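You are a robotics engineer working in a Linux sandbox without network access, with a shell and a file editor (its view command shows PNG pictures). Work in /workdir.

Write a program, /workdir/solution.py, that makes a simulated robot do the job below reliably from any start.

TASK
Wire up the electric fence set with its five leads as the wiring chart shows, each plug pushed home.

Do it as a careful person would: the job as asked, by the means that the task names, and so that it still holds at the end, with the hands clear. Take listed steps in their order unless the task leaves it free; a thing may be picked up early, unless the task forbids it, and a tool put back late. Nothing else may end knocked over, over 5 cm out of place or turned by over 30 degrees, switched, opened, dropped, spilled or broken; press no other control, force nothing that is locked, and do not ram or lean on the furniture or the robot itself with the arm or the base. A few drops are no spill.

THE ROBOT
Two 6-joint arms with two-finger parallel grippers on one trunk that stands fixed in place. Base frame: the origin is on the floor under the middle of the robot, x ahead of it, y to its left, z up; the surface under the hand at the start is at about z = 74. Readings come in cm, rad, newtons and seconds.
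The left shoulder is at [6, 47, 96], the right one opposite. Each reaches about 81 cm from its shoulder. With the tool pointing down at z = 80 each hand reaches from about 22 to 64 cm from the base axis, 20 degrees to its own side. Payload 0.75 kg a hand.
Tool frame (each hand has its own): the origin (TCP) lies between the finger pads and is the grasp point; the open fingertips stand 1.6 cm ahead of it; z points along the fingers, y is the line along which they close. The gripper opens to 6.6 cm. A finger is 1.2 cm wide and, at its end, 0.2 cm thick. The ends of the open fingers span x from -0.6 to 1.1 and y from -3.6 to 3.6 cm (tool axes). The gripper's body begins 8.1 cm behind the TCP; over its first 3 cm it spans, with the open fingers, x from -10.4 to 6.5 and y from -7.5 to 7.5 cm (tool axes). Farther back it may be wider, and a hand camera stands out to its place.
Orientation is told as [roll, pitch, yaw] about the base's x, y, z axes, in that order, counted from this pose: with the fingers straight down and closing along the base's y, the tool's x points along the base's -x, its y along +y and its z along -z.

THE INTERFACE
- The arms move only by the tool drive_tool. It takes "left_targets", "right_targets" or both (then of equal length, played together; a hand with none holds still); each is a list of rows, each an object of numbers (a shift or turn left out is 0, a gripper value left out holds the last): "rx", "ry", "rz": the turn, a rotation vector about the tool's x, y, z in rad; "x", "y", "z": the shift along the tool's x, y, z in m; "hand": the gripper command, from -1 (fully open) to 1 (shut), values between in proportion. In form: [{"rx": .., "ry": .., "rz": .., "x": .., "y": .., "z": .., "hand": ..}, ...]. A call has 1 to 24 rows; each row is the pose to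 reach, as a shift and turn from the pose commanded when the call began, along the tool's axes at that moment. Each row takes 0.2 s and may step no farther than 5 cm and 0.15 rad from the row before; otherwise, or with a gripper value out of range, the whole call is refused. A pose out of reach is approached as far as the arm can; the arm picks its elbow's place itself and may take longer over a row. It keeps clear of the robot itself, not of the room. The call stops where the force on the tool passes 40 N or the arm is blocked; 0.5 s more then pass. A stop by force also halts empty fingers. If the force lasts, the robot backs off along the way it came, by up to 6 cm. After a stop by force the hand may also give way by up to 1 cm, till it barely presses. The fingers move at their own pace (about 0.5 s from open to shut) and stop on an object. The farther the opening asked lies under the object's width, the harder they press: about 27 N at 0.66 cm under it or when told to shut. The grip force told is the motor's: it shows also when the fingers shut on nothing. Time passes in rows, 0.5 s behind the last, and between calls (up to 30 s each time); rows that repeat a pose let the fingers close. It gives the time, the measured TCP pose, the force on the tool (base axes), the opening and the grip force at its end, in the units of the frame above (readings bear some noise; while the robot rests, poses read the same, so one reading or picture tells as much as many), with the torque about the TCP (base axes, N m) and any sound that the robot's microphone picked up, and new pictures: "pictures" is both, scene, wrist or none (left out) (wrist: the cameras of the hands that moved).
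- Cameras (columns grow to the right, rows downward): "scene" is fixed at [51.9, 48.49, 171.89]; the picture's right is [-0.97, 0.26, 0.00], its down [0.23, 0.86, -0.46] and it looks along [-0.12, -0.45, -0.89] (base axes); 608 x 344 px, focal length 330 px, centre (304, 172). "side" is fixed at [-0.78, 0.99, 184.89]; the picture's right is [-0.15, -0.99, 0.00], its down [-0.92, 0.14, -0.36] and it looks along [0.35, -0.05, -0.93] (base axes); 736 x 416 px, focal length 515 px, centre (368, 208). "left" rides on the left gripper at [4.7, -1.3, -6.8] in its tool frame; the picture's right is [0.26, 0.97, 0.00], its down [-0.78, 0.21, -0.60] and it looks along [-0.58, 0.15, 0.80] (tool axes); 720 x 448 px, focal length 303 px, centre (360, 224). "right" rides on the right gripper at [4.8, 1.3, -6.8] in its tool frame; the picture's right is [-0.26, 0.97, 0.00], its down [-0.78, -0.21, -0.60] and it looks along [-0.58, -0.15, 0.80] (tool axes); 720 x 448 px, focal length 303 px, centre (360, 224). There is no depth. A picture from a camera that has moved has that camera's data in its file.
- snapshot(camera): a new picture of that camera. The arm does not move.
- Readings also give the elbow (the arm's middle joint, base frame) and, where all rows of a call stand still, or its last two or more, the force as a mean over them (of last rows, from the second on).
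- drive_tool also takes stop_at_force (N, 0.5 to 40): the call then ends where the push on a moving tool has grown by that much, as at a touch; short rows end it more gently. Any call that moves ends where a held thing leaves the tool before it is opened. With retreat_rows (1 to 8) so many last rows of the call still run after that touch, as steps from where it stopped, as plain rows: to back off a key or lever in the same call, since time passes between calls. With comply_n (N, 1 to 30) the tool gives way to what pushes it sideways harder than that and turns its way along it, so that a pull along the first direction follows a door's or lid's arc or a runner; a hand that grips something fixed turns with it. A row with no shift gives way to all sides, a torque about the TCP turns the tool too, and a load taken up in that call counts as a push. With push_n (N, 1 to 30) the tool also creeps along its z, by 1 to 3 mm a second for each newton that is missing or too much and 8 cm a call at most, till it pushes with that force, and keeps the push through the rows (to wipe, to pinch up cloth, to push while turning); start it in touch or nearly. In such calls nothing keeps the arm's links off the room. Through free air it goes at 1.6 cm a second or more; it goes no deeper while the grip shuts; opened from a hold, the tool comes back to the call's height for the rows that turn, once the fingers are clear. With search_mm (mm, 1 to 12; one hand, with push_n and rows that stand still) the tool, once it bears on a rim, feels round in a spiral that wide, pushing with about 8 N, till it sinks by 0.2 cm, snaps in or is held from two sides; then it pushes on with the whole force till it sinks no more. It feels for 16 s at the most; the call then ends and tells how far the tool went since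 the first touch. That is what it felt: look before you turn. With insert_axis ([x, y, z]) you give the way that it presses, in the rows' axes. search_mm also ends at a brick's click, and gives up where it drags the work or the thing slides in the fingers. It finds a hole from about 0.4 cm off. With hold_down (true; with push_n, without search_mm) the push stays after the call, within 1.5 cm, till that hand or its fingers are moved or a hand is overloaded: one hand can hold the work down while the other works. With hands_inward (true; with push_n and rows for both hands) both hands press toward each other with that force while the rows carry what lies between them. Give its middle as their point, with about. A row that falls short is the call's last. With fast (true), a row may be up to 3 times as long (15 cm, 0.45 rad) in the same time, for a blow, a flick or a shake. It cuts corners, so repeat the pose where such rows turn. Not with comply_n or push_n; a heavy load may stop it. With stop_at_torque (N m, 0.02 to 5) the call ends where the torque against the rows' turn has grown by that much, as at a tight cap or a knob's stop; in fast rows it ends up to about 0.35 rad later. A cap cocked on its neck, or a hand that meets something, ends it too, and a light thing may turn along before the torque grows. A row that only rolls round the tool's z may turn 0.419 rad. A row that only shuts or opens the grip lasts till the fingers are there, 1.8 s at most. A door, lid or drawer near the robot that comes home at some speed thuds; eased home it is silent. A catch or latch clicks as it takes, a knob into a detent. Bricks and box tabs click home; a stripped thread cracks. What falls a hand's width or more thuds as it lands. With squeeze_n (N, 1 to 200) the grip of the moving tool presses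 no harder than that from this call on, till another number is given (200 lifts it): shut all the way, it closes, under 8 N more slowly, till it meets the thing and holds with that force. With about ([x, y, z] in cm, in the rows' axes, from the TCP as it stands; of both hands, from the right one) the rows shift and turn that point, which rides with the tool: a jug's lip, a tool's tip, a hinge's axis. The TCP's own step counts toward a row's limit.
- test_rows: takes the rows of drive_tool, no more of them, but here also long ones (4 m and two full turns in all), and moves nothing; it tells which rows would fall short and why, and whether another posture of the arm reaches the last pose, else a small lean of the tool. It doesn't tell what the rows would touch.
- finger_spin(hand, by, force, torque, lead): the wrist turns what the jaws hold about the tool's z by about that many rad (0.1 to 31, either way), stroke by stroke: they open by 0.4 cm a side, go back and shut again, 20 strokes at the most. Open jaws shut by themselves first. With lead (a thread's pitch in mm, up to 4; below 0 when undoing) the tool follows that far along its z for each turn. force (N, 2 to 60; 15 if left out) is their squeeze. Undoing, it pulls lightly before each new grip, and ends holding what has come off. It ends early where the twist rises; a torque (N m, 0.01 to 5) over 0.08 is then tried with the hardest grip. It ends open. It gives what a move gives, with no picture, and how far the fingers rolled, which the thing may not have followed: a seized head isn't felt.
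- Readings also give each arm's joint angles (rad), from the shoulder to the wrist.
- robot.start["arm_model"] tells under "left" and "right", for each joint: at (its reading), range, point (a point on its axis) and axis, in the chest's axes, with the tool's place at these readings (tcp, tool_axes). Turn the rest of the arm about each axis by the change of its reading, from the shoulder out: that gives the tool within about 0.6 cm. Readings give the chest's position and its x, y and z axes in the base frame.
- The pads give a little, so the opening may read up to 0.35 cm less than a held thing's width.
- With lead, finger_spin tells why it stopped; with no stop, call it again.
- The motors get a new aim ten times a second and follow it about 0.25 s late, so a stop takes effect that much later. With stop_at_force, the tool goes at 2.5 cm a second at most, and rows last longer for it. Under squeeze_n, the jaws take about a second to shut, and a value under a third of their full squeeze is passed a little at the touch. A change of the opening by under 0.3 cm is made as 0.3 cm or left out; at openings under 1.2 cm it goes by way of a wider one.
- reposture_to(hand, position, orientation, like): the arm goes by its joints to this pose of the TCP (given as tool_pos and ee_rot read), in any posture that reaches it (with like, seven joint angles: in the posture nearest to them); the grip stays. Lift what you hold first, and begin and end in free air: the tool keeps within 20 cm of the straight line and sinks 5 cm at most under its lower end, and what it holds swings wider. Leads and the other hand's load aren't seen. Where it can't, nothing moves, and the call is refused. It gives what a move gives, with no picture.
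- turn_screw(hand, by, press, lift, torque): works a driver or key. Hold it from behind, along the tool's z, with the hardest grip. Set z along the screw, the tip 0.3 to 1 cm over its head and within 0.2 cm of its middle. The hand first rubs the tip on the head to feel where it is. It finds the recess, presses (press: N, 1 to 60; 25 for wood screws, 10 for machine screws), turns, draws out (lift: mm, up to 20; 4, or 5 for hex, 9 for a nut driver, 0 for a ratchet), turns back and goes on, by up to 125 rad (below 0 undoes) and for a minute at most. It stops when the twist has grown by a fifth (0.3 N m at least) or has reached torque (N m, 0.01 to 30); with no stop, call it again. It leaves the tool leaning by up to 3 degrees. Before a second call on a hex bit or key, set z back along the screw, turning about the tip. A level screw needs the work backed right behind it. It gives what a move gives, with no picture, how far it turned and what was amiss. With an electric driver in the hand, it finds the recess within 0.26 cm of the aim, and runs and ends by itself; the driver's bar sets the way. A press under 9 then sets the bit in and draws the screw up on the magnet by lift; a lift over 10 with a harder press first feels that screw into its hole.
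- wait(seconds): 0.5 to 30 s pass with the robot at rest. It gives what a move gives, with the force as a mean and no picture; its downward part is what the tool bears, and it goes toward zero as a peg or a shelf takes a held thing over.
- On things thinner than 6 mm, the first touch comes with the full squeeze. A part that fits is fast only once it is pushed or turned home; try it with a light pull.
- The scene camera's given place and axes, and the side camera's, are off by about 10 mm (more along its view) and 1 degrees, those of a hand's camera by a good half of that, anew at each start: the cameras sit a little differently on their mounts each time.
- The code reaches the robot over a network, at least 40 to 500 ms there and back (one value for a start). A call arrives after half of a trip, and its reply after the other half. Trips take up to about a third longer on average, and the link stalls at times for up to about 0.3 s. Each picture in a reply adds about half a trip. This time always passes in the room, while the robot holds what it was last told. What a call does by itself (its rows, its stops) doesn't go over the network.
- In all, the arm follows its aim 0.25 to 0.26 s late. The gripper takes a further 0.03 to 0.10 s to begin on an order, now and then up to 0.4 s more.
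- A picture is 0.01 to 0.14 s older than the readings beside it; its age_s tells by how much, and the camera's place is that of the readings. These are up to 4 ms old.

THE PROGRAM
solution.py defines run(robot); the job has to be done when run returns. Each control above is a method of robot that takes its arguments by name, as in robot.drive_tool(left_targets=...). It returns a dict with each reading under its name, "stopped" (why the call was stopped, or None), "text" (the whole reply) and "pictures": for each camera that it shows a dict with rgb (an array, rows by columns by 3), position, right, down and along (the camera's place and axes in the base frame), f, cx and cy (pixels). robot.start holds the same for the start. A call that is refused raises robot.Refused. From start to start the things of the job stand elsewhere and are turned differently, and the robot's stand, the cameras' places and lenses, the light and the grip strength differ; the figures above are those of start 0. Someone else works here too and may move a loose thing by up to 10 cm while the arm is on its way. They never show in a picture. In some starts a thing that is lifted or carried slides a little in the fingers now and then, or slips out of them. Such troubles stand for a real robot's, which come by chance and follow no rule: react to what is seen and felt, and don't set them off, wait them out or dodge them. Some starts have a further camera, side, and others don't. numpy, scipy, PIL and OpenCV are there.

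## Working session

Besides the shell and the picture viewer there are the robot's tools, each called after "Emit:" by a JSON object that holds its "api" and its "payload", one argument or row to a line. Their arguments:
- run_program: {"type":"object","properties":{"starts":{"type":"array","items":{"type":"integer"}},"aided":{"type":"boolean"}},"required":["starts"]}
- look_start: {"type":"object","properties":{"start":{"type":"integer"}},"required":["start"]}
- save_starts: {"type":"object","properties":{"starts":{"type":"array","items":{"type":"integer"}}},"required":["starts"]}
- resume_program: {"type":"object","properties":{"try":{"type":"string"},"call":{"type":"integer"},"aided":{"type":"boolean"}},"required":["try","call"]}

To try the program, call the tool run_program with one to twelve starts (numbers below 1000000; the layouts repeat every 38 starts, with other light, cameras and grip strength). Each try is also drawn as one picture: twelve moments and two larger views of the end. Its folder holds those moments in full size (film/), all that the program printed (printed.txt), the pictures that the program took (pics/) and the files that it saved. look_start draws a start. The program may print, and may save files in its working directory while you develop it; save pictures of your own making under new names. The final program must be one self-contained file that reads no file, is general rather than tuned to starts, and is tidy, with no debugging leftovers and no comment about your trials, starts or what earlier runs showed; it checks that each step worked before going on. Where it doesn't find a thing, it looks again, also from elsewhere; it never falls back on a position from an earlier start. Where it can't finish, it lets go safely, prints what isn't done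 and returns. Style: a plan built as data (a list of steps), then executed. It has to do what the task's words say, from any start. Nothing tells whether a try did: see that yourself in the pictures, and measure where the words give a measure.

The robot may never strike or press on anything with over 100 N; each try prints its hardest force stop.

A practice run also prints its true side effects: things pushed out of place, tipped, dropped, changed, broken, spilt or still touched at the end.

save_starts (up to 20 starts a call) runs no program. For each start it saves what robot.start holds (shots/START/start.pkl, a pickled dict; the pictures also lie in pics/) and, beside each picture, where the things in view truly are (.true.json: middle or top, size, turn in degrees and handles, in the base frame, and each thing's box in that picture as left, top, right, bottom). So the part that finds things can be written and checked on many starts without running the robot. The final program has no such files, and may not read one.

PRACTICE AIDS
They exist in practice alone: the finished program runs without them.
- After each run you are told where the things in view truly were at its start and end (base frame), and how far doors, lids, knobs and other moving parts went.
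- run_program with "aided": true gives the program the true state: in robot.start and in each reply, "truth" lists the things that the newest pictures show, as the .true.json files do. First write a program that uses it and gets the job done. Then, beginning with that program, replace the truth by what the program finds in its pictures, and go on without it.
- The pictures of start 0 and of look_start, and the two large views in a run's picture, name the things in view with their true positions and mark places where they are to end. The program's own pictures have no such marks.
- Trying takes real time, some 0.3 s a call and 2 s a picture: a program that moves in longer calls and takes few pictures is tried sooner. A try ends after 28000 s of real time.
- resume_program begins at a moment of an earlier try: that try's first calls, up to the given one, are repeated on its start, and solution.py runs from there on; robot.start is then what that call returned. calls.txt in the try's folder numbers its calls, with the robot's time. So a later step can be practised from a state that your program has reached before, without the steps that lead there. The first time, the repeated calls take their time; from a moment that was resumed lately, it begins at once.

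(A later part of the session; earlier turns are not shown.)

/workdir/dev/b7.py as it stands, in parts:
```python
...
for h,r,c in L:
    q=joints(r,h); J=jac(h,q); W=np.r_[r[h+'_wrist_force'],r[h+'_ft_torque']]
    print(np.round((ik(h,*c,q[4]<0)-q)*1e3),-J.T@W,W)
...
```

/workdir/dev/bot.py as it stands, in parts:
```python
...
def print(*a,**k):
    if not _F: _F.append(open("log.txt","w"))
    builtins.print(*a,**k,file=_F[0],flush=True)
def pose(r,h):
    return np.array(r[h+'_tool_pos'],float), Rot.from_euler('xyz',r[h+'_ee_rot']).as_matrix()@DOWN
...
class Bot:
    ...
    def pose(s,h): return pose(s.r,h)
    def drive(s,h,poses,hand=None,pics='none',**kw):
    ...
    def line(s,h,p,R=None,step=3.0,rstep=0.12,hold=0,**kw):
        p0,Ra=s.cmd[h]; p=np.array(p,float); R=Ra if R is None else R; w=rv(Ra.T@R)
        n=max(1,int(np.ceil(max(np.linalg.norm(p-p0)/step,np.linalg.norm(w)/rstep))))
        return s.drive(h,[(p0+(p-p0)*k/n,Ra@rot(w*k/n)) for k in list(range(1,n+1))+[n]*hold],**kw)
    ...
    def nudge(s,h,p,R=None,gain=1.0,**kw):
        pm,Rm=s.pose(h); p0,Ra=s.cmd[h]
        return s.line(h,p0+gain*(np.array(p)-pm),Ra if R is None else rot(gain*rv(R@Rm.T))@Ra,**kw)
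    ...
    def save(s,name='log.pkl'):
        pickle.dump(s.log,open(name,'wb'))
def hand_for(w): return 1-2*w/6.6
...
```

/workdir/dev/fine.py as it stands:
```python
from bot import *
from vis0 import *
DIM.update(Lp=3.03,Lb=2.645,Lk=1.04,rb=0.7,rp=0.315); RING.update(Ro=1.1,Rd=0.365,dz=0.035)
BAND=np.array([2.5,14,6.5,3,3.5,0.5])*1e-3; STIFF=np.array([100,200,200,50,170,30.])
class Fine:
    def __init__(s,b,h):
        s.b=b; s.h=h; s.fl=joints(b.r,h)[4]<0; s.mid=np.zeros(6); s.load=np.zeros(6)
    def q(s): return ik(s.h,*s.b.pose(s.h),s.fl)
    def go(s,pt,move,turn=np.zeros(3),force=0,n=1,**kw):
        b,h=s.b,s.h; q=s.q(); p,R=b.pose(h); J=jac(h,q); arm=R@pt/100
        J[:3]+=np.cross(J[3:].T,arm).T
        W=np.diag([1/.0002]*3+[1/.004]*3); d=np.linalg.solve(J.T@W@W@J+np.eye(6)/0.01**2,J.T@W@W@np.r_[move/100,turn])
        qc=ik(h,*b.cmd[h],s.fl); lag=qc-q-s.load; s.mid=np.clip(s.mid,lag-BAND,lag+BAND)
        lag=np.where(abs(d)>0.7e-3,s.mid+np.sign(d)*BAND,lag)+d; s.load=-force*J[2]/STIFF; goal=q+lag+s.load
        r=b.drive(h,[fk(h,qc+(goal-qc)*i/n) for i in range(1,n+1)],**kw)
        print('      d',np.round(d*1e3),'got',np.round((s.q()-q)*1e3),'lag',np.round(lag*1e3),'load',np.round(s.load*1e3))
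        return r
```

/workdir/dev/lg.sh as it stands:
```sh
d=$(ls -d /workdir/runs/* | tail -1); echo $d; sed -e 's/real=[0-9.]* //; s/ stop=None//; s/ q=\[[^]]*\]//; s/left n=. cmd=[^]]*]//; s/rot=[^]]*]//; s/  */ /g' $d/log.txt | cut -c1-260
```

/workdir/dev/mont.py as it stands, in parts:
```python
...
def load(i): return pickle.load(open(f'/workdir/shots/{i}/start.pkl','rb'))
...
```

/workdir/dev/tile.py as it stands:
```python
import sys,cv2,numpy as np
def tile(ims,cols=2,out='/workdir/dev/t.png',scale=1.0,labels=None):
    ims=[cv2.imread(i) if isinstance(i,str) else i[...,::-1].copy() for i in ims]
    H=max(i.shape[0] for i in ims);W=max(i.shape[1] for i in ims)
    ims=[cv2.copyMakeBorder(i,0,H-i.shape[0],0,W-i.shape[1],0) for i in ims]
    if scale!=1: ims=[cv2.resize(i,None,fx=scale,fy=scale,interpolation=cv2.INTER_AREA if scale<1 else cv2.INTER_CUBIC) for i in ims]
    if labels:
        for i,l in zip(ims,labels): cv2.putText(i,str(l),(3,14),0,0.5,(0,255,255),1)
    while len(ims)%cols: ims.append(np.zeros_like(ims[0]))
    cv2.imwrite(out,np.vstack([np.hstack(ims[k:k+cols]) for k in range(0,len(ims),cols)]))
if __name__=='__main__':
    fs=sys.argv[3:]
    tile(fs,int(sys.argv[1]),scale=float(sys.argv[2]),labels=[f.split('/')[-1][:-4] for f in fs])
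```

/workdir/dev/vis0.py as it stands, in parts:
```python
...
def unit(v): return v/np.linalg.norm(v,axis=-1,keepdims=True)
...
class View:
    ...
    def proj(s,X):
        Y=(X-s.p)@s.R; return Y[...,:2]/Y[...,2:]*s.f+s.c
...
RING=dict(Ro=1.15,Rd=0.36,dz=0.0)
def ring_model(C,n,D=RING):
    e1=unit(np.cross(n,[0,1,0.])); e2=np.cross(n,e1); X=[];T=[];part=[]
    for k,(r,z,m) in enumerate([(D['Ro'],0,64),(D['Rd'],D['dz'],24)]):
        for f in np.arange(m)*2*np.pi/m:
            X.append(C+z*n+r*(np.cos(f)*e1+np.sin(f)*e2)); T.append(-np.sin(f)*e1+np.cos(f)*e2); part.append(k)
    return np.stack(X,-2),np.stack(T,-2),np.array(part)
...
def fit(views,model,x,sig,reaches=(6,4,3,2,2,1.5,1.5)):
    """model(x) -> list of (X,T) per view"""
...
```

```bash
cd /workdir; python dev/tile.py 2 1 $(ls runs/016_start0/pics/*left.png | tail -n 2); tail -3 runs/016_start0/calls.txt
cat > solution.py <<'E'
import sys; sys.path.insert(0,'/workdir/dev')
from fine import *
def run(robot):
    b=Bot(robot); h='left'; b.cmd[h]=pickle.load(open('/workdir/runs/015_start0/log.pkl','rb'))[9][2]
    S=dict(C=np.array([49.11,27.32,79.77]),n=np.array([.025,.025,1]),F=np.array([.81,.11,1.48]),a=np.array([np.sin(.985),-0.014,np.cos(.985)]))
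    def frame():
        n=unit(S['n']); e1=unit(np.cross([0,1,0],n)); return np.array([e1,np.cross(n,e1),n])
    def rel(s):
        p,R=b.pose(h); return frame()@(p+R@(S['F']+S['a']*s)-S['C'])
    def rep(r): print('   body',rel(0)*10,'T',r[h+'_ft_torque'],[(t['centre'],t['tilt']) for t in r['truth'] if 'yellow jack' in t['name']][:1])
    def push(F,n=15):
        p,R=b.cmd[h]
        r=b.drive(h,[(p,R)]*n,push_n=F,comply_n=1,insert_axis=(R.T@-unit(S['n'])).tolist(),pics='wrist'); rep(r); return r
    push(18,24)
    rep(b.line(h,b.cmd[h][0],hold=3,pics='wrist'))
    rep(b.line(h,b.cmd[h][0]+[0,0,1],hold=3,pics='wrist'))
    rep(b.line(h,b.cmd[h][0],hand=hand_for(2.0),hold=3,pics='wrist'))
    rep(b.line(h,b.cmd[h][0]+[0.3,0,1],hold=3,pics='wrist'))
    rep(b.line(h,b.cmd[h][0],hand=1,hold=3,pics='wrist'))
    for F in (12,18,24,30):
        r=push(F)
        if 'click' in r['text'] or r['stopped']: break
    b.save()
E
```

```text
29 49.6 s drive_tool
30 53.4 s drive_tool
31 57.0 s drive_tool
```

View /workdir/dev/t.png

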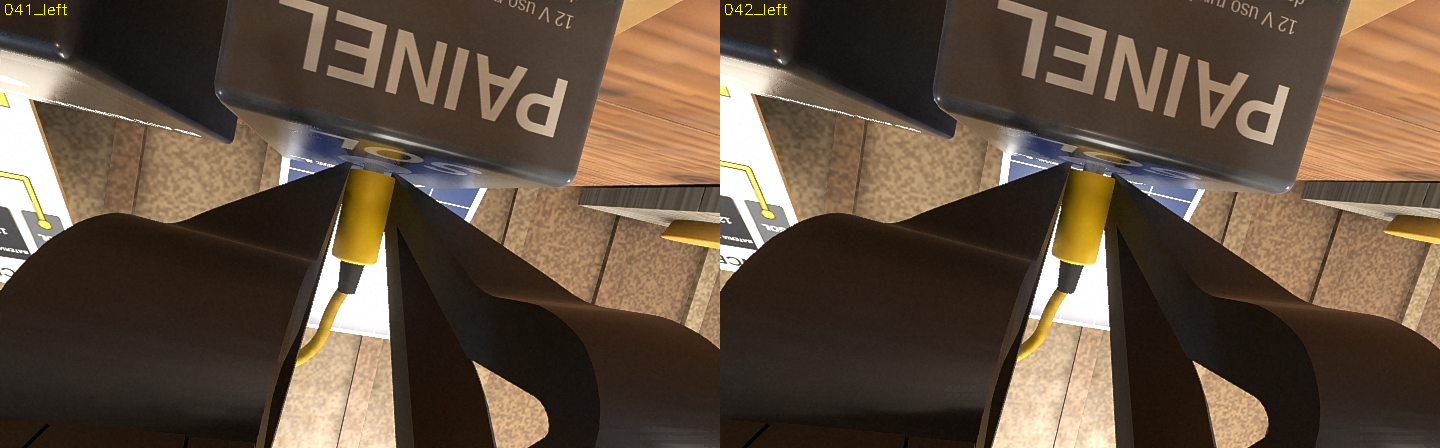

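Emit:
{"api": "resume_program", "payload": {
  "try": "015_start0",
  "call": 26,
  "aided": true
}}

```text
start 0: the program ran to its end; ended at 67 s after 10 calls; force stops 0; side effects: fence yellow lead a is still touched; picture: runs/017_start0/film.png
truly, at the start (base frame, cm): yellow lead middle [39.0, 19.0, 74.3]; yellow jack plug middle [41.3, 36.5, 74.7], turned 172.0 degrees; yellow jack plug middle [36.7, 1.5, 74.7], turned 172.0 degrees; blue lead middle [43.2, 21.0, 74.3]; blue jack plug middle [45.6, 38.7, 74.7], turned 174.0 degrees; blue jack plug middle [42.0, 3.4, 74.7], turned 174.0 degrees; black lead middle [29.2, -7.1, 74.3]; black jack plug middle [29.1, 7.1, 74.7], turned -180.0 degrees; black jack plug middle [29.3, -21.3, 74.7], turned -180.0 degrees; red lead middle [25.7, -21.3, 74.3]; red jack plug middle [22.8, -3.8, 74.7], turned -171.0 degrees; red jack plug middle [28.6, -38.7, 74.7], turned -171.0 degrees; green lead middle [42.4, -37.1, 74.3]; green jack plug middle [42.1, -19.4, 74.7], turned -179.0 degrees; green jack plug middle [42.7, -54.8, 74.7], turned -179.0 degrees; wiring chart middle [75.1, -20.2, 87.4], turned -91.0 degrees
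truly, at the end (base frame, cm): yellow lead middle [46.5, 17.7, 81.9]; yellow jack plug middle [50.0, 27.5, 80.8], turned -82.0 degrees; yellow jack plug middle [37.5, 5.7, 74.7], turned 101.0 degrees; blue lead middle [43.2, 21.0, 74.3]; blue jack plug middle [45.6, 38.7, 74.7], turned 174.0 degrees; blue jack plug middle [42.0, 3.4, 74.7], turned 174.0 degrees; black lead middle [29.2, -7.1, 74.3]; black jack plug middle [29.1, 7.1, 74.7], turned -180.0 degrees; black jack plug middle [29.3, -21.3, 74.7], turned -180.0 degrees; red lead middle [25.7, -21.3, 74.3]; red jack plug middle [22.8, -3.8, 74.7], turned -171.0 degrees; red jack plug middle [28.6, -38.7, 74.7], turned -171.0 degrees; green lead middle [42.4, -37.1, 74.3]; green jack plug middle [42.1, -19.4, 74.7], turned -179.0 degrees; green jack plug middle [42.7, -54.8, 74.7], turned -179.0 degrees; wiring chart middle [75.1, -20.2, 87.4], turned -91.0 degrees
```

```bash
sh /workdir/dev/lg.sh
```

```text
/workdir/runs/017_start0
[1] t=44.1 left n=24 cmd=[48.06 27.57 82.85] err=[ 0.55 -0.21 -1.45] F=[-4.9, 4.5, 23.2] w=1.26 g=27.0
 body [2.79 1.49 1.46] T [-0.03, 0.26, -0.05] [([50.0, 27.5, 80.8], 1)]
[2] t=45.6 err=[0. 0.01 0. ] F=[-4.0, 4.0, 22.4] w=1.26 g=26.5
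 body [2.79 1.59 1.47] T [-0.09, 0.2, -0.06] [([50.0, 27.5, 80.8], 1)]
[3] t=47.1 err=[-0.05 0. -0.95] F=[15.4, -4.5, 6.1] w=1.28 g=26.9
 body [2.21 1.52 1.91] T [-0.25, -0.61, 0.06] [([50.0, 27.5, 80.8], 1)]
[4] t=48.8 err=[-0.02 0.25 -0.94] F=[9.0, -1.1, 8.8] w=1.97 g=0.0
 body [2.39 4.04 2.03] T [-0.06, -0.44, 0.23] [([50.0, 27.5, 80.8], 1)]
[5] t=50.2 err=[-0.49 0.26 -1.89] F=[6.7, -1.3, 4.3] w=2.02 g=0.5
 body [0.41 4.31 2.36] T [-0.06, -0.34, 0.1] [([50.0, 27.5, 80.8], 0)]
[6] t=51.9 err=[-0.56 -0.02 -1.9 ] F=[5.4, -2.2, 4.5] w=1.28 g=26.6
 body [-0.35 1.4 2.13] T [-0.05, -0.32, 0.01] [([50.0, 27.5, 80.8], 1)]
[7] t=55.6 left n=15 cmd=[48.91 27.36 83.4 ] err=[-0.56 -0.02 -1.98] F=[0.4, 1.5, 14.7] w=1.26 g=26.8
 body [-0.01 1.24 1.48] T [-0.06, 0.21, 0.01] [([50.0, 27.5, 80.8], 1)]
[8] t=59.3 left n=15 cmd=[48.35 27.34 81.42] err=[-0.01 0.02 -0.05] F=[-3.8, 3.0, 23.3] w=1.26 g=26.7
 body [0.16 1.38 1.12] T [-0.11, 0.16, -0.03] [([50.0, 27.5, 80.8], 1)]
[9] t=63.0 left n=15 cmd=[48.34 27.36 81.37] err=[-0.03 0.05 -0.05] F=[-1.6, 3.9, 29.4] w=1.26 g=27.4
 body [0.23 1.75 0.82] T [0.07, 0.22, 0.04] [([50.0, 27.5, 80.8], 1)]
[10] t=66.7 left n=15 cmd=[48.31 27.41 81.32] err=[ 0. 0.02 -0.07] F=[5.4, 3.2, 37.8] w=1.26 g=27.3
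 body [0.76 1.91 0.43] T [0.08, 0.06, -0.04] [([50.0, 27.5, 80.8], 1)]
```

```bash
cd /workdir; python - <<'E'
s=open('/workdir/solution.py').read()
a=s.index("    push(18,24)"); e=s.index("    for F in (12")
s=s[:a]+"""    b.cmd[h]=b.pose(h); p,R=b.pose(h)
    rep(b.line(h,p+[-0.6,0.3,2.0],hold=1))
    rep(b.line(h,b.cmd[h][0],hand=hand_for(2.0),hold=2))
    goal=p+[-0.2,-0.1,0.9]
    for k in range(6):
        rep(b.nudge(h,goal,R,hold=1))
    rep(b.line(h,b.cmd[h][0],hand=1,hold=3,pics='wrist'))
"""+s[e:]
open('/workdir/solution.py','w').write(s)
E
```

```text
(no output)
```

Emit:
{"api": "resume_program", "payload": {
  "try": "017_start0",
  "call": 27,
  "aided": true
}}

```text
start 0: the program ran to its end; ended at 69 s after 13 calls; force stops 0; side effects: fence yellow lead a is still touched; picture: runs/018_start0/film.png
truly, at the start (base frame, cm): yellow lead middle [39.0, 19.0, 74.3]; yellow jack plug middle [41.3, 36.5, 74.7], turned 172.0 degrees; yellow jack plug middle [36.7, 1.5, 74.7], turned 172.0 degrees; blue lead middle [43.2, 21.0, 74.3]; blue jack plug middle [45.6, 38.7, 74.7], turned 174.0 degrees; blue jack plug middle [42.0, 3.4, 74.7], turned 174.0 degrees; black lead middle [29.2, -7.1, 74.3]; black jack plug middle [29.1, 7.1, 74.7], turned -180.0 degrees; black jack plug middle [29.3, -21.3, 74.7], turned -180.0 degrees; red lead middle [25.7, -21.3, 74.3]; red jack plug middle [22.8, -3.8, 74.7], turned -171.0 degrees; red jack plug middle [28.6, -38.7, 74.7], turned -171.0 degrees; green lead middle [42.4, -37.1, 74.3]; green jack plug middle [42.1, -19.4, 74.7], turned -179.0 degrees; green jack plug middle [42.7, -54.8, 74.7], turned -179.0 degrees; wiring chart middle [75.1, -20.2, 87.4], turned -91.0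 degrees
truly, at the end (base frame, cm): yellow lead middle [46.5, 17.7, 81.9]; yellow jack plug middle [50.0, 27.5, 80.5], turned -82.0 degrees; yellow jack plug middle [37.5, 5.7, 74.7], turned 101.0 degrees; blue lead middle [43.2, 21.0, 74.3]; blue jack plug middle [45.6, 38.7, 74.7], turned 174.0 degrees; blue jack plug middle [42.0, 3.4, 74.7], turned 174.0 degrees; black lead middle [29.2, -7.1, 74.3]; black jack plug middle [29.1, 7.1, 74.7], turned -180.0 degrees; black jack plug middle [29.3, -21.3, 74.7], turned -180.0 degrees; red lead middle [25.7, -21.3, 74.3]; red jack plug middle [22.8, -3.8, 74.7], turned -171.0 degrees; red jack plug middle [28.6, -38.7, 74.7], turned -171.0 degrees; green lead middle [42.4, -37.1, 74.3]; green jack plug middle [42.1, -19.4, 74.7], turned -179.0 degrees; green jack plug middle [42.7, -54.8, 74.7], turned -179.0 degrees; wiring chart middle [75.1, -20.2, 87.4], turned -91.0 degrees
```

```bash
sh /workdir/dev/lg.sh
```

```text
/workdir/runs/018_start0
[1] t=45.2 err=[ 0.22 -0.28 -1.86] F=[32.3, -12.9, -9.0] w=1.3 g=26.7
 body [-1.44 1.46 2.66] T [-0.16, -0.35, -0.08] [([50.0, 27.5, 80.8], 1)]
[2] t=46.6 err=[-0.39 0.08 -1.91] F=[10.2, -5.2, 3.2] w=2.04 g=1.2
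 body [-7.64 5.14 2.05] T [-0.12, -0.1, 0.05] [([50.0, 27.5, 80.8], 1)]
[3] t=47.6 err=[-1.29 0.49 -2.66] F=[-2.7, 2.5, 1.8] w=1.99 g=0.1
 body [-8.73 4.41 2.61] T [-0.02, 0.12, -0.1] [([50.0, 27.5, 80.8], 1)]
[4] t=48.7 err=[-1.31 0.39 -2.57] F=[-3.1, 2.5, 3.4] w=1.99 g=0.0
 body [ 0.36 -1.06 11.35] T [-0.06, 0.18, -0.04] [([50.0, 27.5, 80.8], 1)]
[5] t=49.7 err=[-1.21 0.25 -2.4 ] F=[-2.3, 1.0, 2.8] w=1.99 g=0.3
 body [ 1.62 -1.56 12.21] T [-0.07, 0.17, -0.04] [([50.0, 27.5, 80.8], 1)]
[6] t=50.7 err=[-1.16 0.22 -2.34] F=[-3.2, 1.9, 2.2] w=1.99 g=0.1
 body [ 1.08 -0.38 11.09] T [-0.04, 0.07, -0.04] [([50.0, 27.5, 80.8], 1)]
[7] t=51.8 err=[-1.1 0.22 -2.34] F=[-0.9, 0.9, 2.8] w=1.99 g=0.0
 body [ 1.19 -0.03 10.51] T [-0.05, 0.17, -0.02] [([50.0, 27.5, 80.8], 1)]
[8] t=52.8 err=[-1.04 0.23 -2.35] F=[-2.4, 1.2, 1.4] w=1.99 g=0.1
 body [ 1.2 0.08 10.41] T [0.05, -0.1, 0.03] [([50.0, 27.5, 80.8], 1)]
[9] t=54.4 err=[-1.02 0.29 -2.36] F=[-1.5, 0.6, 3.4] w=1.26 g=26.7
 body [ 1.4 0.7 10.33] T [-0.04, 0.11, -0.07] [([50.0, 27.4, 80.8], 1)]
[10] t=58.1 left n=15 cmd=[49.51 27.01 84.65] err=[-0.97 0.36 -2.74] F=[-2.3, 3.2, 16.2] w=1.26 g=27.4
 ['heard: snap']
 body [2.37 1.38 6.77] T [0.04, 0.17, -0.01] [([50.0, 27.5, 80.5], 0)]
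[11] t=61.8 left n=15 cmd=[48.54 27.37 81.91] err=[ 0. 0.03 -0.05] F=[-1.8, 4.6, 21.2] w=1.26 g=26.9
 body [2.67 1.62 6.45] T [0.12, 0.19, 0.04] [([50.0, 27.5, 80.5], 0)]
[12] t=65.5 left n=15 cmd=[48.54 27.4 81.86] err=[ 0. 0.03 -0.06] F=[-1.5, 4.7, 30.7] w=1.26 g=27.2
 body [3.13 1.91 6.14] T [0.12, 0.21, 0.02] [([50.0, 27.5, 80.5], 0)]
[13] t=69.2 left n=15 cmd=[48.54 27.43 81.8 ] err=[-0.04 0.02 -0.13] F=[4.1, 4.8, 36.0] w=1.26 g=26.6
 body [3.23 2.09 5.15] T [0.07, -0.1, 0.01] [([50.0, 27.5, 80.5], 0)]
```

```bash
cd /workdir; ls runs/007_start2/pics/*png | tr '\n' ' '; python dev/tile.py 3 0.8 $(ls runs/007_start2/pics/*{left,right}.png | sort | grep -v 000_)
```

```text
runs/007_start2/pics/000_left.png runs/007_start2/pics/000_right.png runs/007_start2/pics/000_scene.png runs/007_start2/pics/000_side.png runs/007_start2/pics/001_left.png runs/007_start2/pics/001_right.png runs/007_start2/pics/002_left.png runs/007_start2/pics/002_right.png runs/007_start2/pics/003_left.png runs/007_start2/pics/003_right.png runs/007_start2/pics/006_left.png runs/007_start2/pics/007_left.png runs/007_start2/pics/008_left.png runs/007_start2/pics/010_left.png runs/007_start2/pics/011_left.png runs/007_start2/pics/015_left.png runs/007_start2/pics/016_right.png runs/007_start2/pics/017_right.png runs/007_start2/pics/019_right.png runs/007_start2/pics/020_right.png runs/007_start2/pics/024_right.png 
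```

View /workdir/dev/t.png

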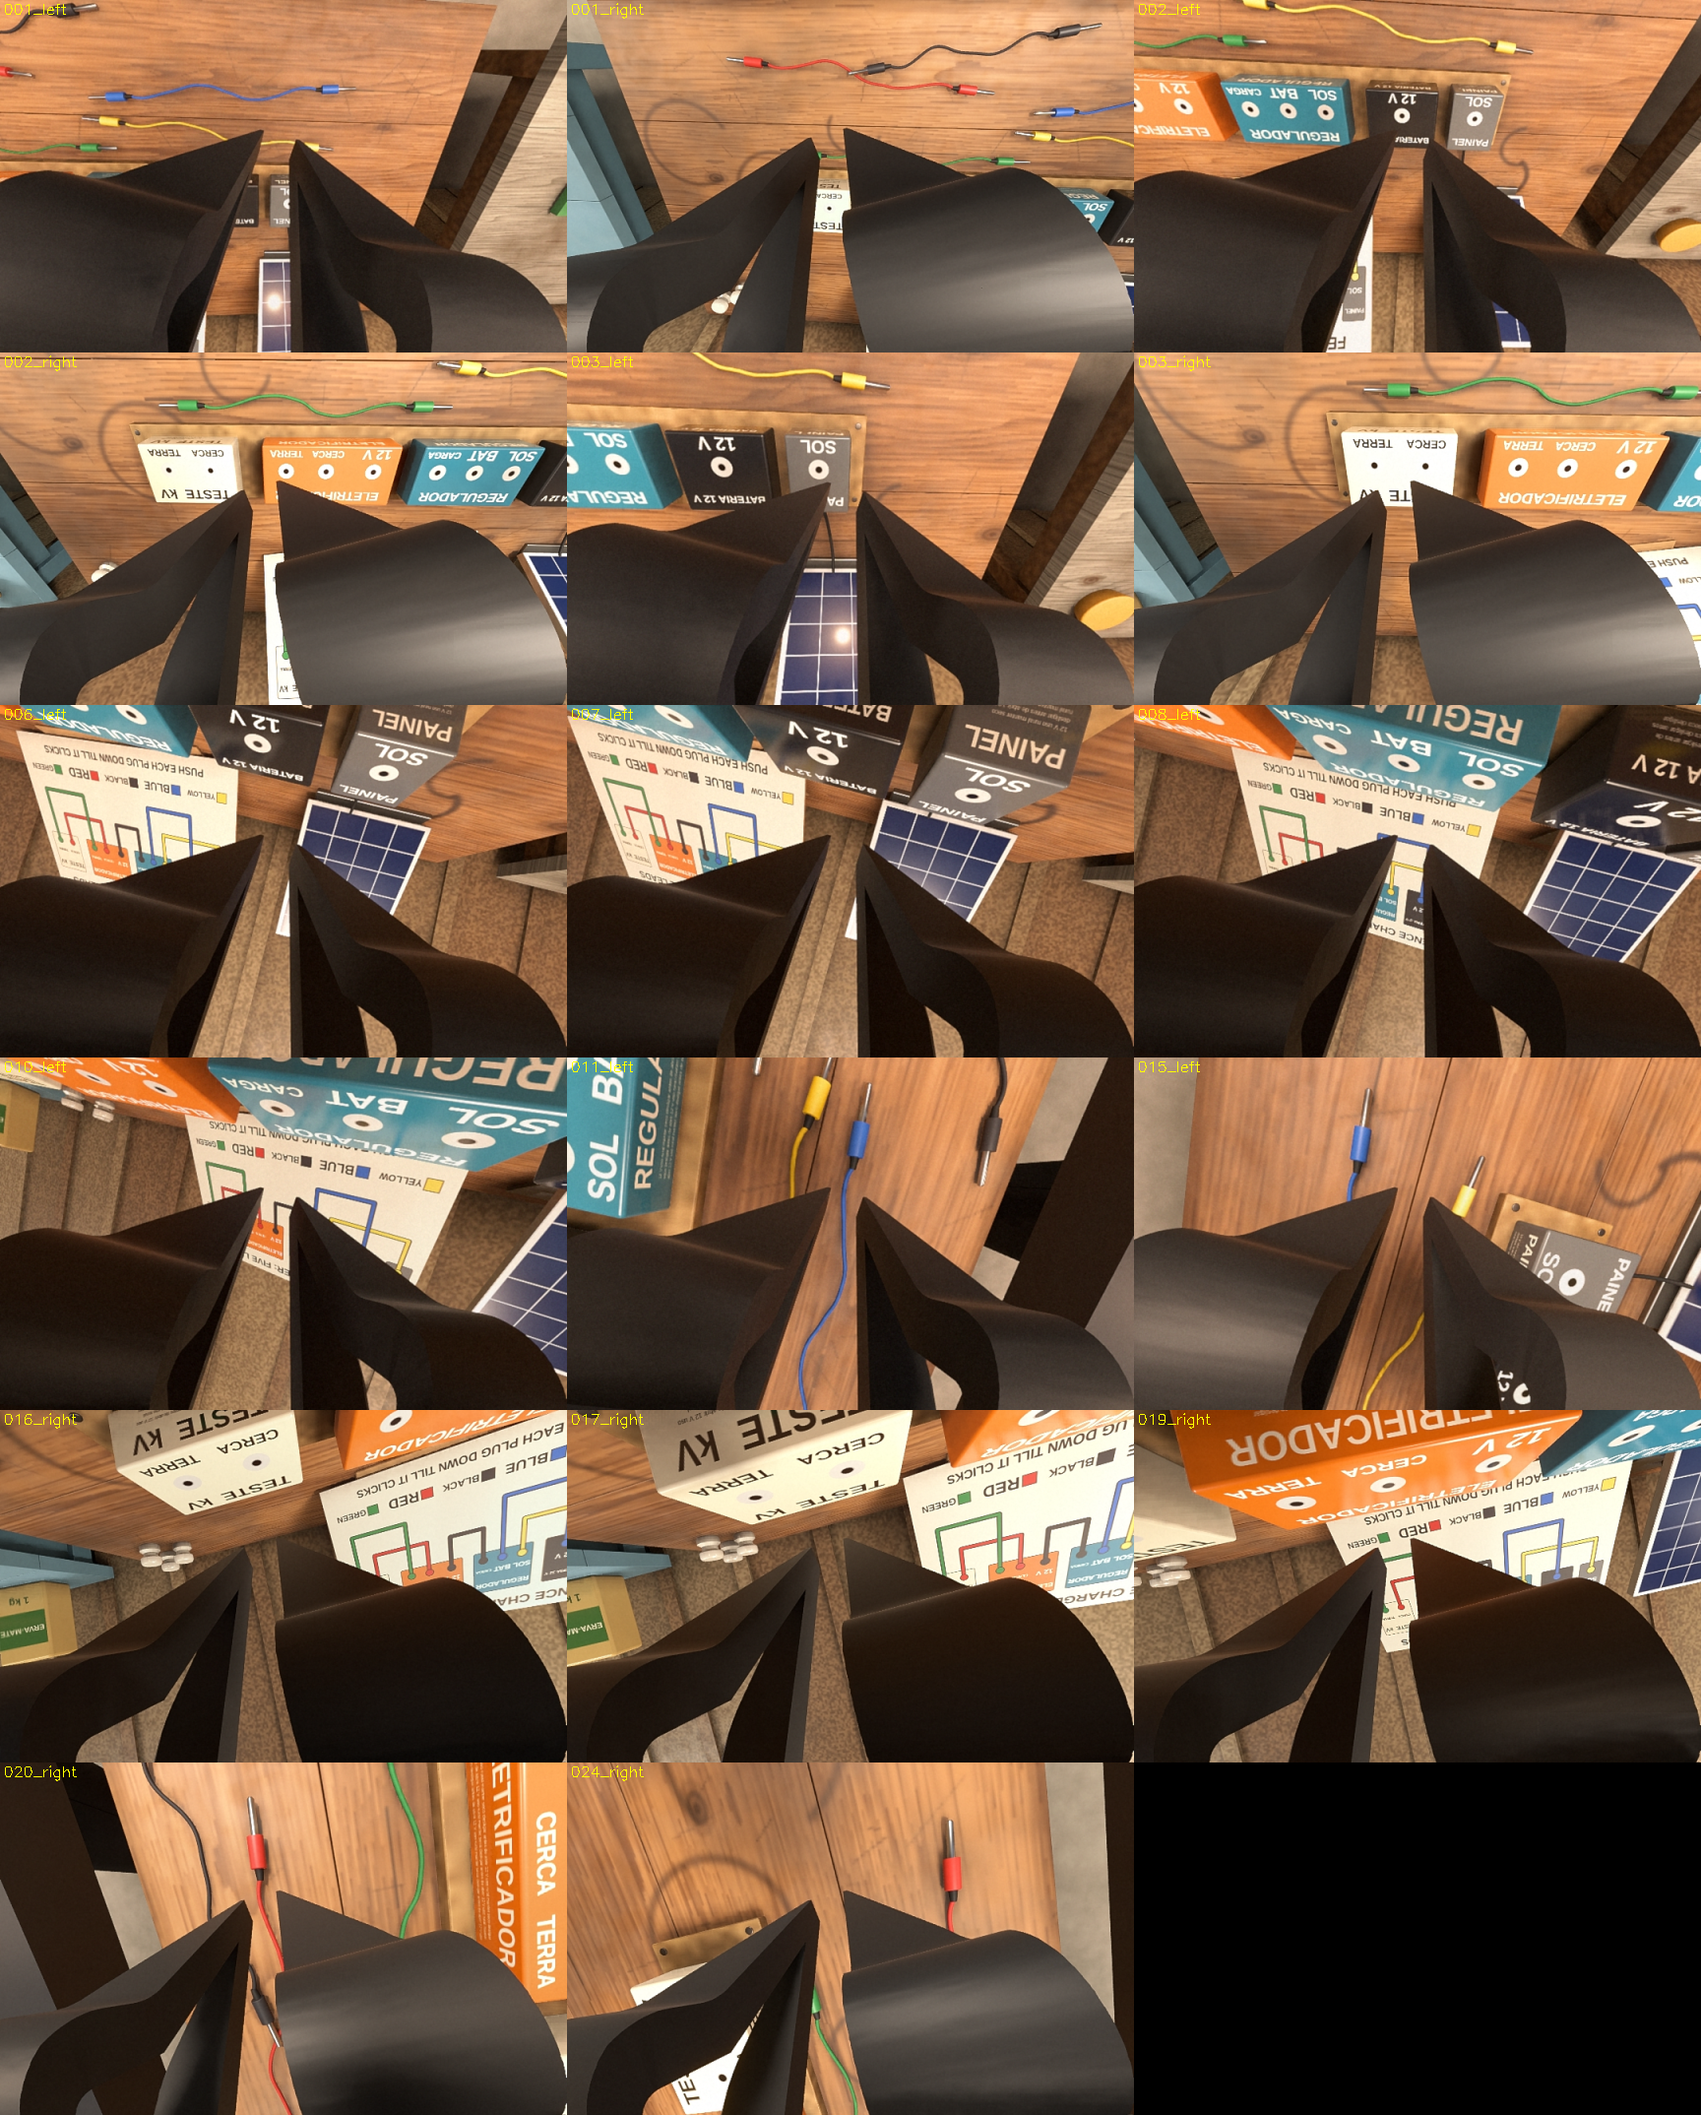

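```bash
cd /workdir; cat > dev/c1.py <<'E'
import sys; sys.path.insert(0,'/workdir/dev')
from vis0 import *; import pickle,time; from tile import tile; from bot import pose,rv,rot
np.set_printoptions(precision=2,suppress=True,linewidth=200)
RING.update(Ro=1.1,Rd=0.365,dz=0.035)
ROW=-np.r_[0,np.cumsum([10.5,10.8,5.2,5.2,9.1,6.7,5.7,10.8,6.0])]; TOP=80.3
def ortho(v,z,x0,x1,y0,y1,k):
    xs,ys=np.meshgrid(np.arange(x0,x1,1/k),np.arange(y0,y1,1/k),indexing='ij'); X=np.dstack([xs,ys,np.full(xs.shape,z)])
    u=v.proj(X).astype(np.float32); H,W=v.rgb.shape[:2]
    ok=((X-v.p)@v.R[:,2]>1)&(u[...,0]>=0)&(u[...,0]<W-1)&(u[...,1]>=0)&(u[...,1]<H-1)
    return cv2.remap(v.img,u[...,0],u[...,1],cv2.INTER_LINEAR)*ok[...,None],X,ok
def dots(v):
    k=10; im,X,ok=ortho(v,TOP,42,70,-60,45,k); g=cv2.GaussianBlur(im.min(2)*0.5+im.mean(2)*0.5,(0,0),0.8)
    ring=np.zeros((19,19),np.uint8); cv2.circle(ring,(9,9),7,1,1); cv2.circle(ring,(9,9),8,1,1)
    lo,hi=cv2.erode(g,ring),cv2.dilate(g,ring); s=(lo-g-0.5*(hi-lo))/(hi+30)
    i,j=np.nonzero((s==cv2.dilate(s,np.ones((15,15))))&(s>0.08)&ok); o=np.argsort(-s[i,j])[:20]
    return X[i[o],j[o]],s[i[o],j[o]],im
def match(P,w):
    best=(0,)
    for a in range(len(P)):
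        for b in range(len(P)):
            d=P[a,:2]-P[b,:2]
            if d[1]<8 or abs(d[0])>0.25*d[1]: continue
            for i in range(10):
                for j in range(i+1,10):
                    sc=np.linalg.norm(d)/(ROW[i]-ROW[j])
                    if abs(np.log(sc))>0.25: continue
                    Q=P[a,:2]+np.outer((ROW-ROW[i])/(ROW[i]-ROW[j]),d); D=np.linalg.norm(Q[:,None]-P[:,:2],axis=2)
                    if not 8<Q[0,1]<45: continue
                    s=(np.exp(-0.5*(D/0.5)**2)*np.minimum(w,0.4)).max(1).sum()-3*np.log(sc)**2
                    if s>best[0]: best=(s,[(n,D[n].argmin()) for n in range(10) if D[n].min()<1.0])
    return best
def row_model(x,idx,row=ROW):
    R=rot(x[3:6]); C=x[:3]+np.outer(row[idx]-row[idx].mean(),R[:,1]); X,T,_=ring_model(C,np.tile(R[:,2],(len(C),1))); return X.reshape(-1,3),T.reshape(-1,3),C
if __name__=='__main__':
  from scipy.optimize import least_squares
  allv=[]
  for st in (0,2,7,8):
    L=pickle.load(open(f'runs/007_start{st}/log.pkl','rb')); ims=[]
    for i,(tag,r,c) in enumerate(L):
        for h in('left','right'):
            if h not in r.get('pictures',{}) or i==0: continue
            v=View(r['pictures'][h]); P,w,im=dots(v); m=match(P,w)
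            if len(m)<2 or len(m[1])<3: continue
            idx=np.array([a for a,b in m[1]]); U=v.proj(P[[b for a,b in m[1]]]); x0=np.r_[P[[b for a,b in m[1]]].mean(0),0,0,0]
            x=least_squares(lambda x:np.r_[(v.proj(row_model(x,idx)[2])-U).ravel(),x[3:]/0.1],x0).x
            x,Cv,rr,g,ww=fit([v],lambda x:[row_model(x,idx)[:2]],x,np.array([2,2,2,.1,.1,.1]),(4,3,2,2,1.5,1.5))
            p,R=pose(r,h); E=rot(x[3:6]).T; C=row_model(x,idx)[2]; S0=p+E@(C[0]-p)-[0,ROW[idx[0]],0]
            print(st,h[0],i,'%.2f'%m[0],idx,'base',np.degrees(rv(E)),'tool',np.degrees(R.T@rv(E)),'sd',np.degrees(np.sqrt(np.diag(Cv))[3:]),'S0',S0,'res %.2f'%np.median(abs(rr)),'tau %.0f'%np.degrees(np.arccos(-R[2,2])))
            allv.append((r['pictures'][h],idx,x))
  pickle.dump(allv,open('/tmp/allv.pkl','wb'))
E
python dev/c1.py
```

```text
0 l 2 2.77 [0 1 2 3 4 5 6] base [ 0.44  2.35 -1.73] tool [0.18 2.4  1.71] sd [0.03 0.43 0.01] S0 [49.57 27.16 79.92] res 0.12 tau 1
0 r 2 3.13 [2 3 4 5 6 7 8 9] base [ 0.71  1.54 -2.9 ] tool [-1.07  1.31  2.91] sd [0.03 0.42 0.01] S0 [49.29 27.11 80.68] res 0.11 tau 0
0 l 3 1.52 [0 1 2 3] base [-0.02  1.85 -1.78] tool [0.31 1.81 1.79] sd [0.07 0.46 0.03] S0 [49.89 27.42 80.08] res 0.12 tau 6
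0 r 3 1.97 [5 6 7 8 9] base [ 0.46  1.18 -2.9 ] tool [-0.96  1.01  2.84] sd [0.05 0.5  0.02] S0 [49.38 27.04 80.81] res 0.12 tau 4
0 l 5 1.59 [0 1 2 3] base [-0.04  1.06 -2.63] tool [2.15 1.1  1.5 ] sd [0.03 0.16 0.04] S0 [49.66 28.08 80.12] res 0.13 tau 50
0 l 6 1.51 [0 1 2 3] base [ 0.37  1.58 -2.09] tool [1.63 1.68 1.24] sd [0.02 0.12 0.04] S0 [49.8  27.98 80.25] res 0.15 tau 55
0 l 7 1.93 [1 2 3 4 5] base [ 0.22  1.06 -2.57] tool [2.08 1.11 1.49] sd [0.01 0.11 0.02] S0 [49.69 28.09 80.04] res 0.15 tau 55
0 l 8 1.70 [2 3 4 5 6] base [ 0.77  0.99 -2.33] tool [1.93 1.23 1.34] sd [0.01 0.09 0.03] S0 [49.89 28.02 80.22] res 0.15 tau 62
0 r 14 1.11 [5 6 7] base [ 2.64  1.18 -1.71] tool [-0.01  0.72  3.28] sd [0.04 0.11 0.11] S0 [49.17 27.26 80.19] res 0.11 tau 58
2 l 2 2.37 [0 1 2 3 4 5] base [0.97 1.27 2.82] tool [-0.59  1.45 -2.85] sd [0.04 0.48 0.02] S0 [49.1  27.19 80.1 ] res 0.18 tau 1
2 r 2 3.08 [2 3 4 5 6 7 8 9] base [-1.06  3.06  0.27] tool [ 0.24  3.23 -0.26] sd [0.03 0.48 0.02] S0 [49.3  27.07 80.3 ] res 0.19 tau 0
2 l 3 1.19 [0 1 2] base [1.53 2.22 2.39] tool [-0.66  2.51 -2.49] sd [0.11 0.61 0.04] S0 [49.14 27.33 80.12] res 0.17 tau 6
2 r 3 1.97 [5 6 7 8 9] base [-0.62  3.23  0.28] tool [-0.21  3.28 -0.28] sd [0.07 0.61 0.03] S0 [49.49 26.79 80.22] res 0.20 tau 4
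2 l 5 1.20 [1 2 4] base [0.05 0.8  2.94] tool [-2.21  0.75 -1.96] sd [0.05 0.23 0.08] S0 [50.14 39.22 79.87] res 0.26 tau 50
2 l 6 1.18 [1 2 4] base [-0.79  0.85  2.27] tool [-1.36  0.64 -2.06] sd [0.03 0.17 0.06] S0 [50.23 39.01 80.04] res 0.25 tau 56
2 l 7 1.62 [3 5 6 7 8] base [-0.48  6.12  2.82] tool [-1.48  5.92 -2.91] sd [0.03 0.25 0.05] S0 [52.91 48.21 77.19] res 0.61 tau 55
2 l 8 1.38 [5 6 7 8 9] base [-0.53  3.64  3.63] tool [-2.29  3.08 -3.47] sd [0.02 0.18 0.06] S0 [52.28 49.   78.78] res 0.56 tau 62
2 r 12 1.20 [7 8 9] base [0.03 1.04 1.1 ] tool [-0.86  1.05 -0.67] sd [0.08 0.23 0.12] S0 [49.52 26.53 80.29] res 0.12 tau 50
2 r 14 1.52 [4 5 6 7] base [-0.64  1.56  0.94] tool [-0.61  1.65 -0.81] sd [0.02 0.11 0.04] S0 [49.65 26.88 80.41] res 0.13 tau 58
7 r 1 1.07 [0 1 7] base [2.15 1.13 3.91] tool [-1.67  0.53 -4.25] sd [0.08 0.56 0.08] S0 [59.48 21.52 78.26] res 0.16 tau 10
7 l 2 1.90 [2 3 4 5 6] base [ 2.67  1.07 -0.99] tool [-2.3   1.74  0.96] sd [0.13 0.45 0.09] S0 [59.2  22.34 80.18] res 0.22 tau 1
7 r 2 1.65 [0 1 6 8 9] base [ 1.45 -0.05  4.3 ] tool [-1.36 -0.44 -4.31] sd [0.03 0.56 0.02] S0 [60.2  21.68 79.15] res 0.18 tau 0
7 l 3 1.15 [1 2 3] base [ 2.35  1.22 -1.91] tool [-2.15  1.8   1.67] sd [0.21 0.47 0.15] S0 [59.62 22.42 80.67] res 0.22 tau 6
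7 r 3 1.17 [2 3 4] base [ 2.18 -0.94  4.76] tool [-1.51 -1.45 -4.89] sd [0.25 0.48 0.18] S0 [59.76 21.6  80.23] res 0.18 tau 4
7 l 5 1.04 [0 1 2 3 4] base [ 1.18  0.65 -3.87] tool [2.28 0.91 3.28] sd [0.04 0.22 0.09] S0 [59.99 23.88 80.04] res 0.18 tau 50
7 r 12 1.63 [3 6 7 8 9] base [-0.32 -0.29 10.35] tool [-7.73 -0.28 -6.89] sd [0.04 0.37 0.07] S0 [61.1  26.76 79.62] res 0.51 tau 50
8 l 2 1.58 [0 5 6 7] base [-0.32  1.74 -0.82] tool [0.76 1.6  0.81] sd [0.04 0.47 0.02] S0 [54.35 32.3  81.1 ] res 0.13 tau 0
8 r 2 1.93 [2 3 4 5 9] base [ 1.06  1.57 -3.56] tool [-1.47  1.19  3.56] sd [0.05 0.49 0.04] S0 [53.98 32.58 79.72] res 0.23 tau 1
8 r 3 1.59 [5 6 7 9] base [ 0.74  2.32 -3.46] tool [-1.57  2.01  3.38] sd [0.1  0.5  0.05] S0 [53.62 32.69 80.  ] res 0.32 tau 4
8 l 5 2.37 [0 1 2 3 4 5] base [-0.21  1.58 -0.33] tool [ 0.55  1.52 -0.17] sd [0.01 0.15 0.02] S0 [53.56 32.59 80.38] res 0.10 tau 50
8 l 6 1.90 [0 1 2 3 4] base [0.02 1.67 0.03] tool [ 0.11  1.65 -0.26] sd [0.01 0.13 0.04] S0 [53.61 32.53 80.28] res 0.15 tau 55
8 l 7 2.75 [1 2 3 4 5 6 7] base [-0.04  1.67 -0.25] tool [ 0.39  1.64 -0.14] sd [0.01 0.11 0.02] S0 [53.59 32.59 80.22] res 0.13 tau 55
8 l 8 2.02 [2 3 4 5 6 7] base [ 0.18  1.48 -0.11] tool [ 0.31  1.42 -0.35] sd [0.01 0.1  0.03] S0 [53.6  32.88 80.08] res 0.14 tau 62
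8 r 14 0.72 [3 4 5 6] base [ 2.98 -1.28 -3.94] tool [ 1.9  -1.8   4.38] sd [0.06 0.2  0.19] S0 [53.67 11.47 80.47] res 0.37 tau 58
```

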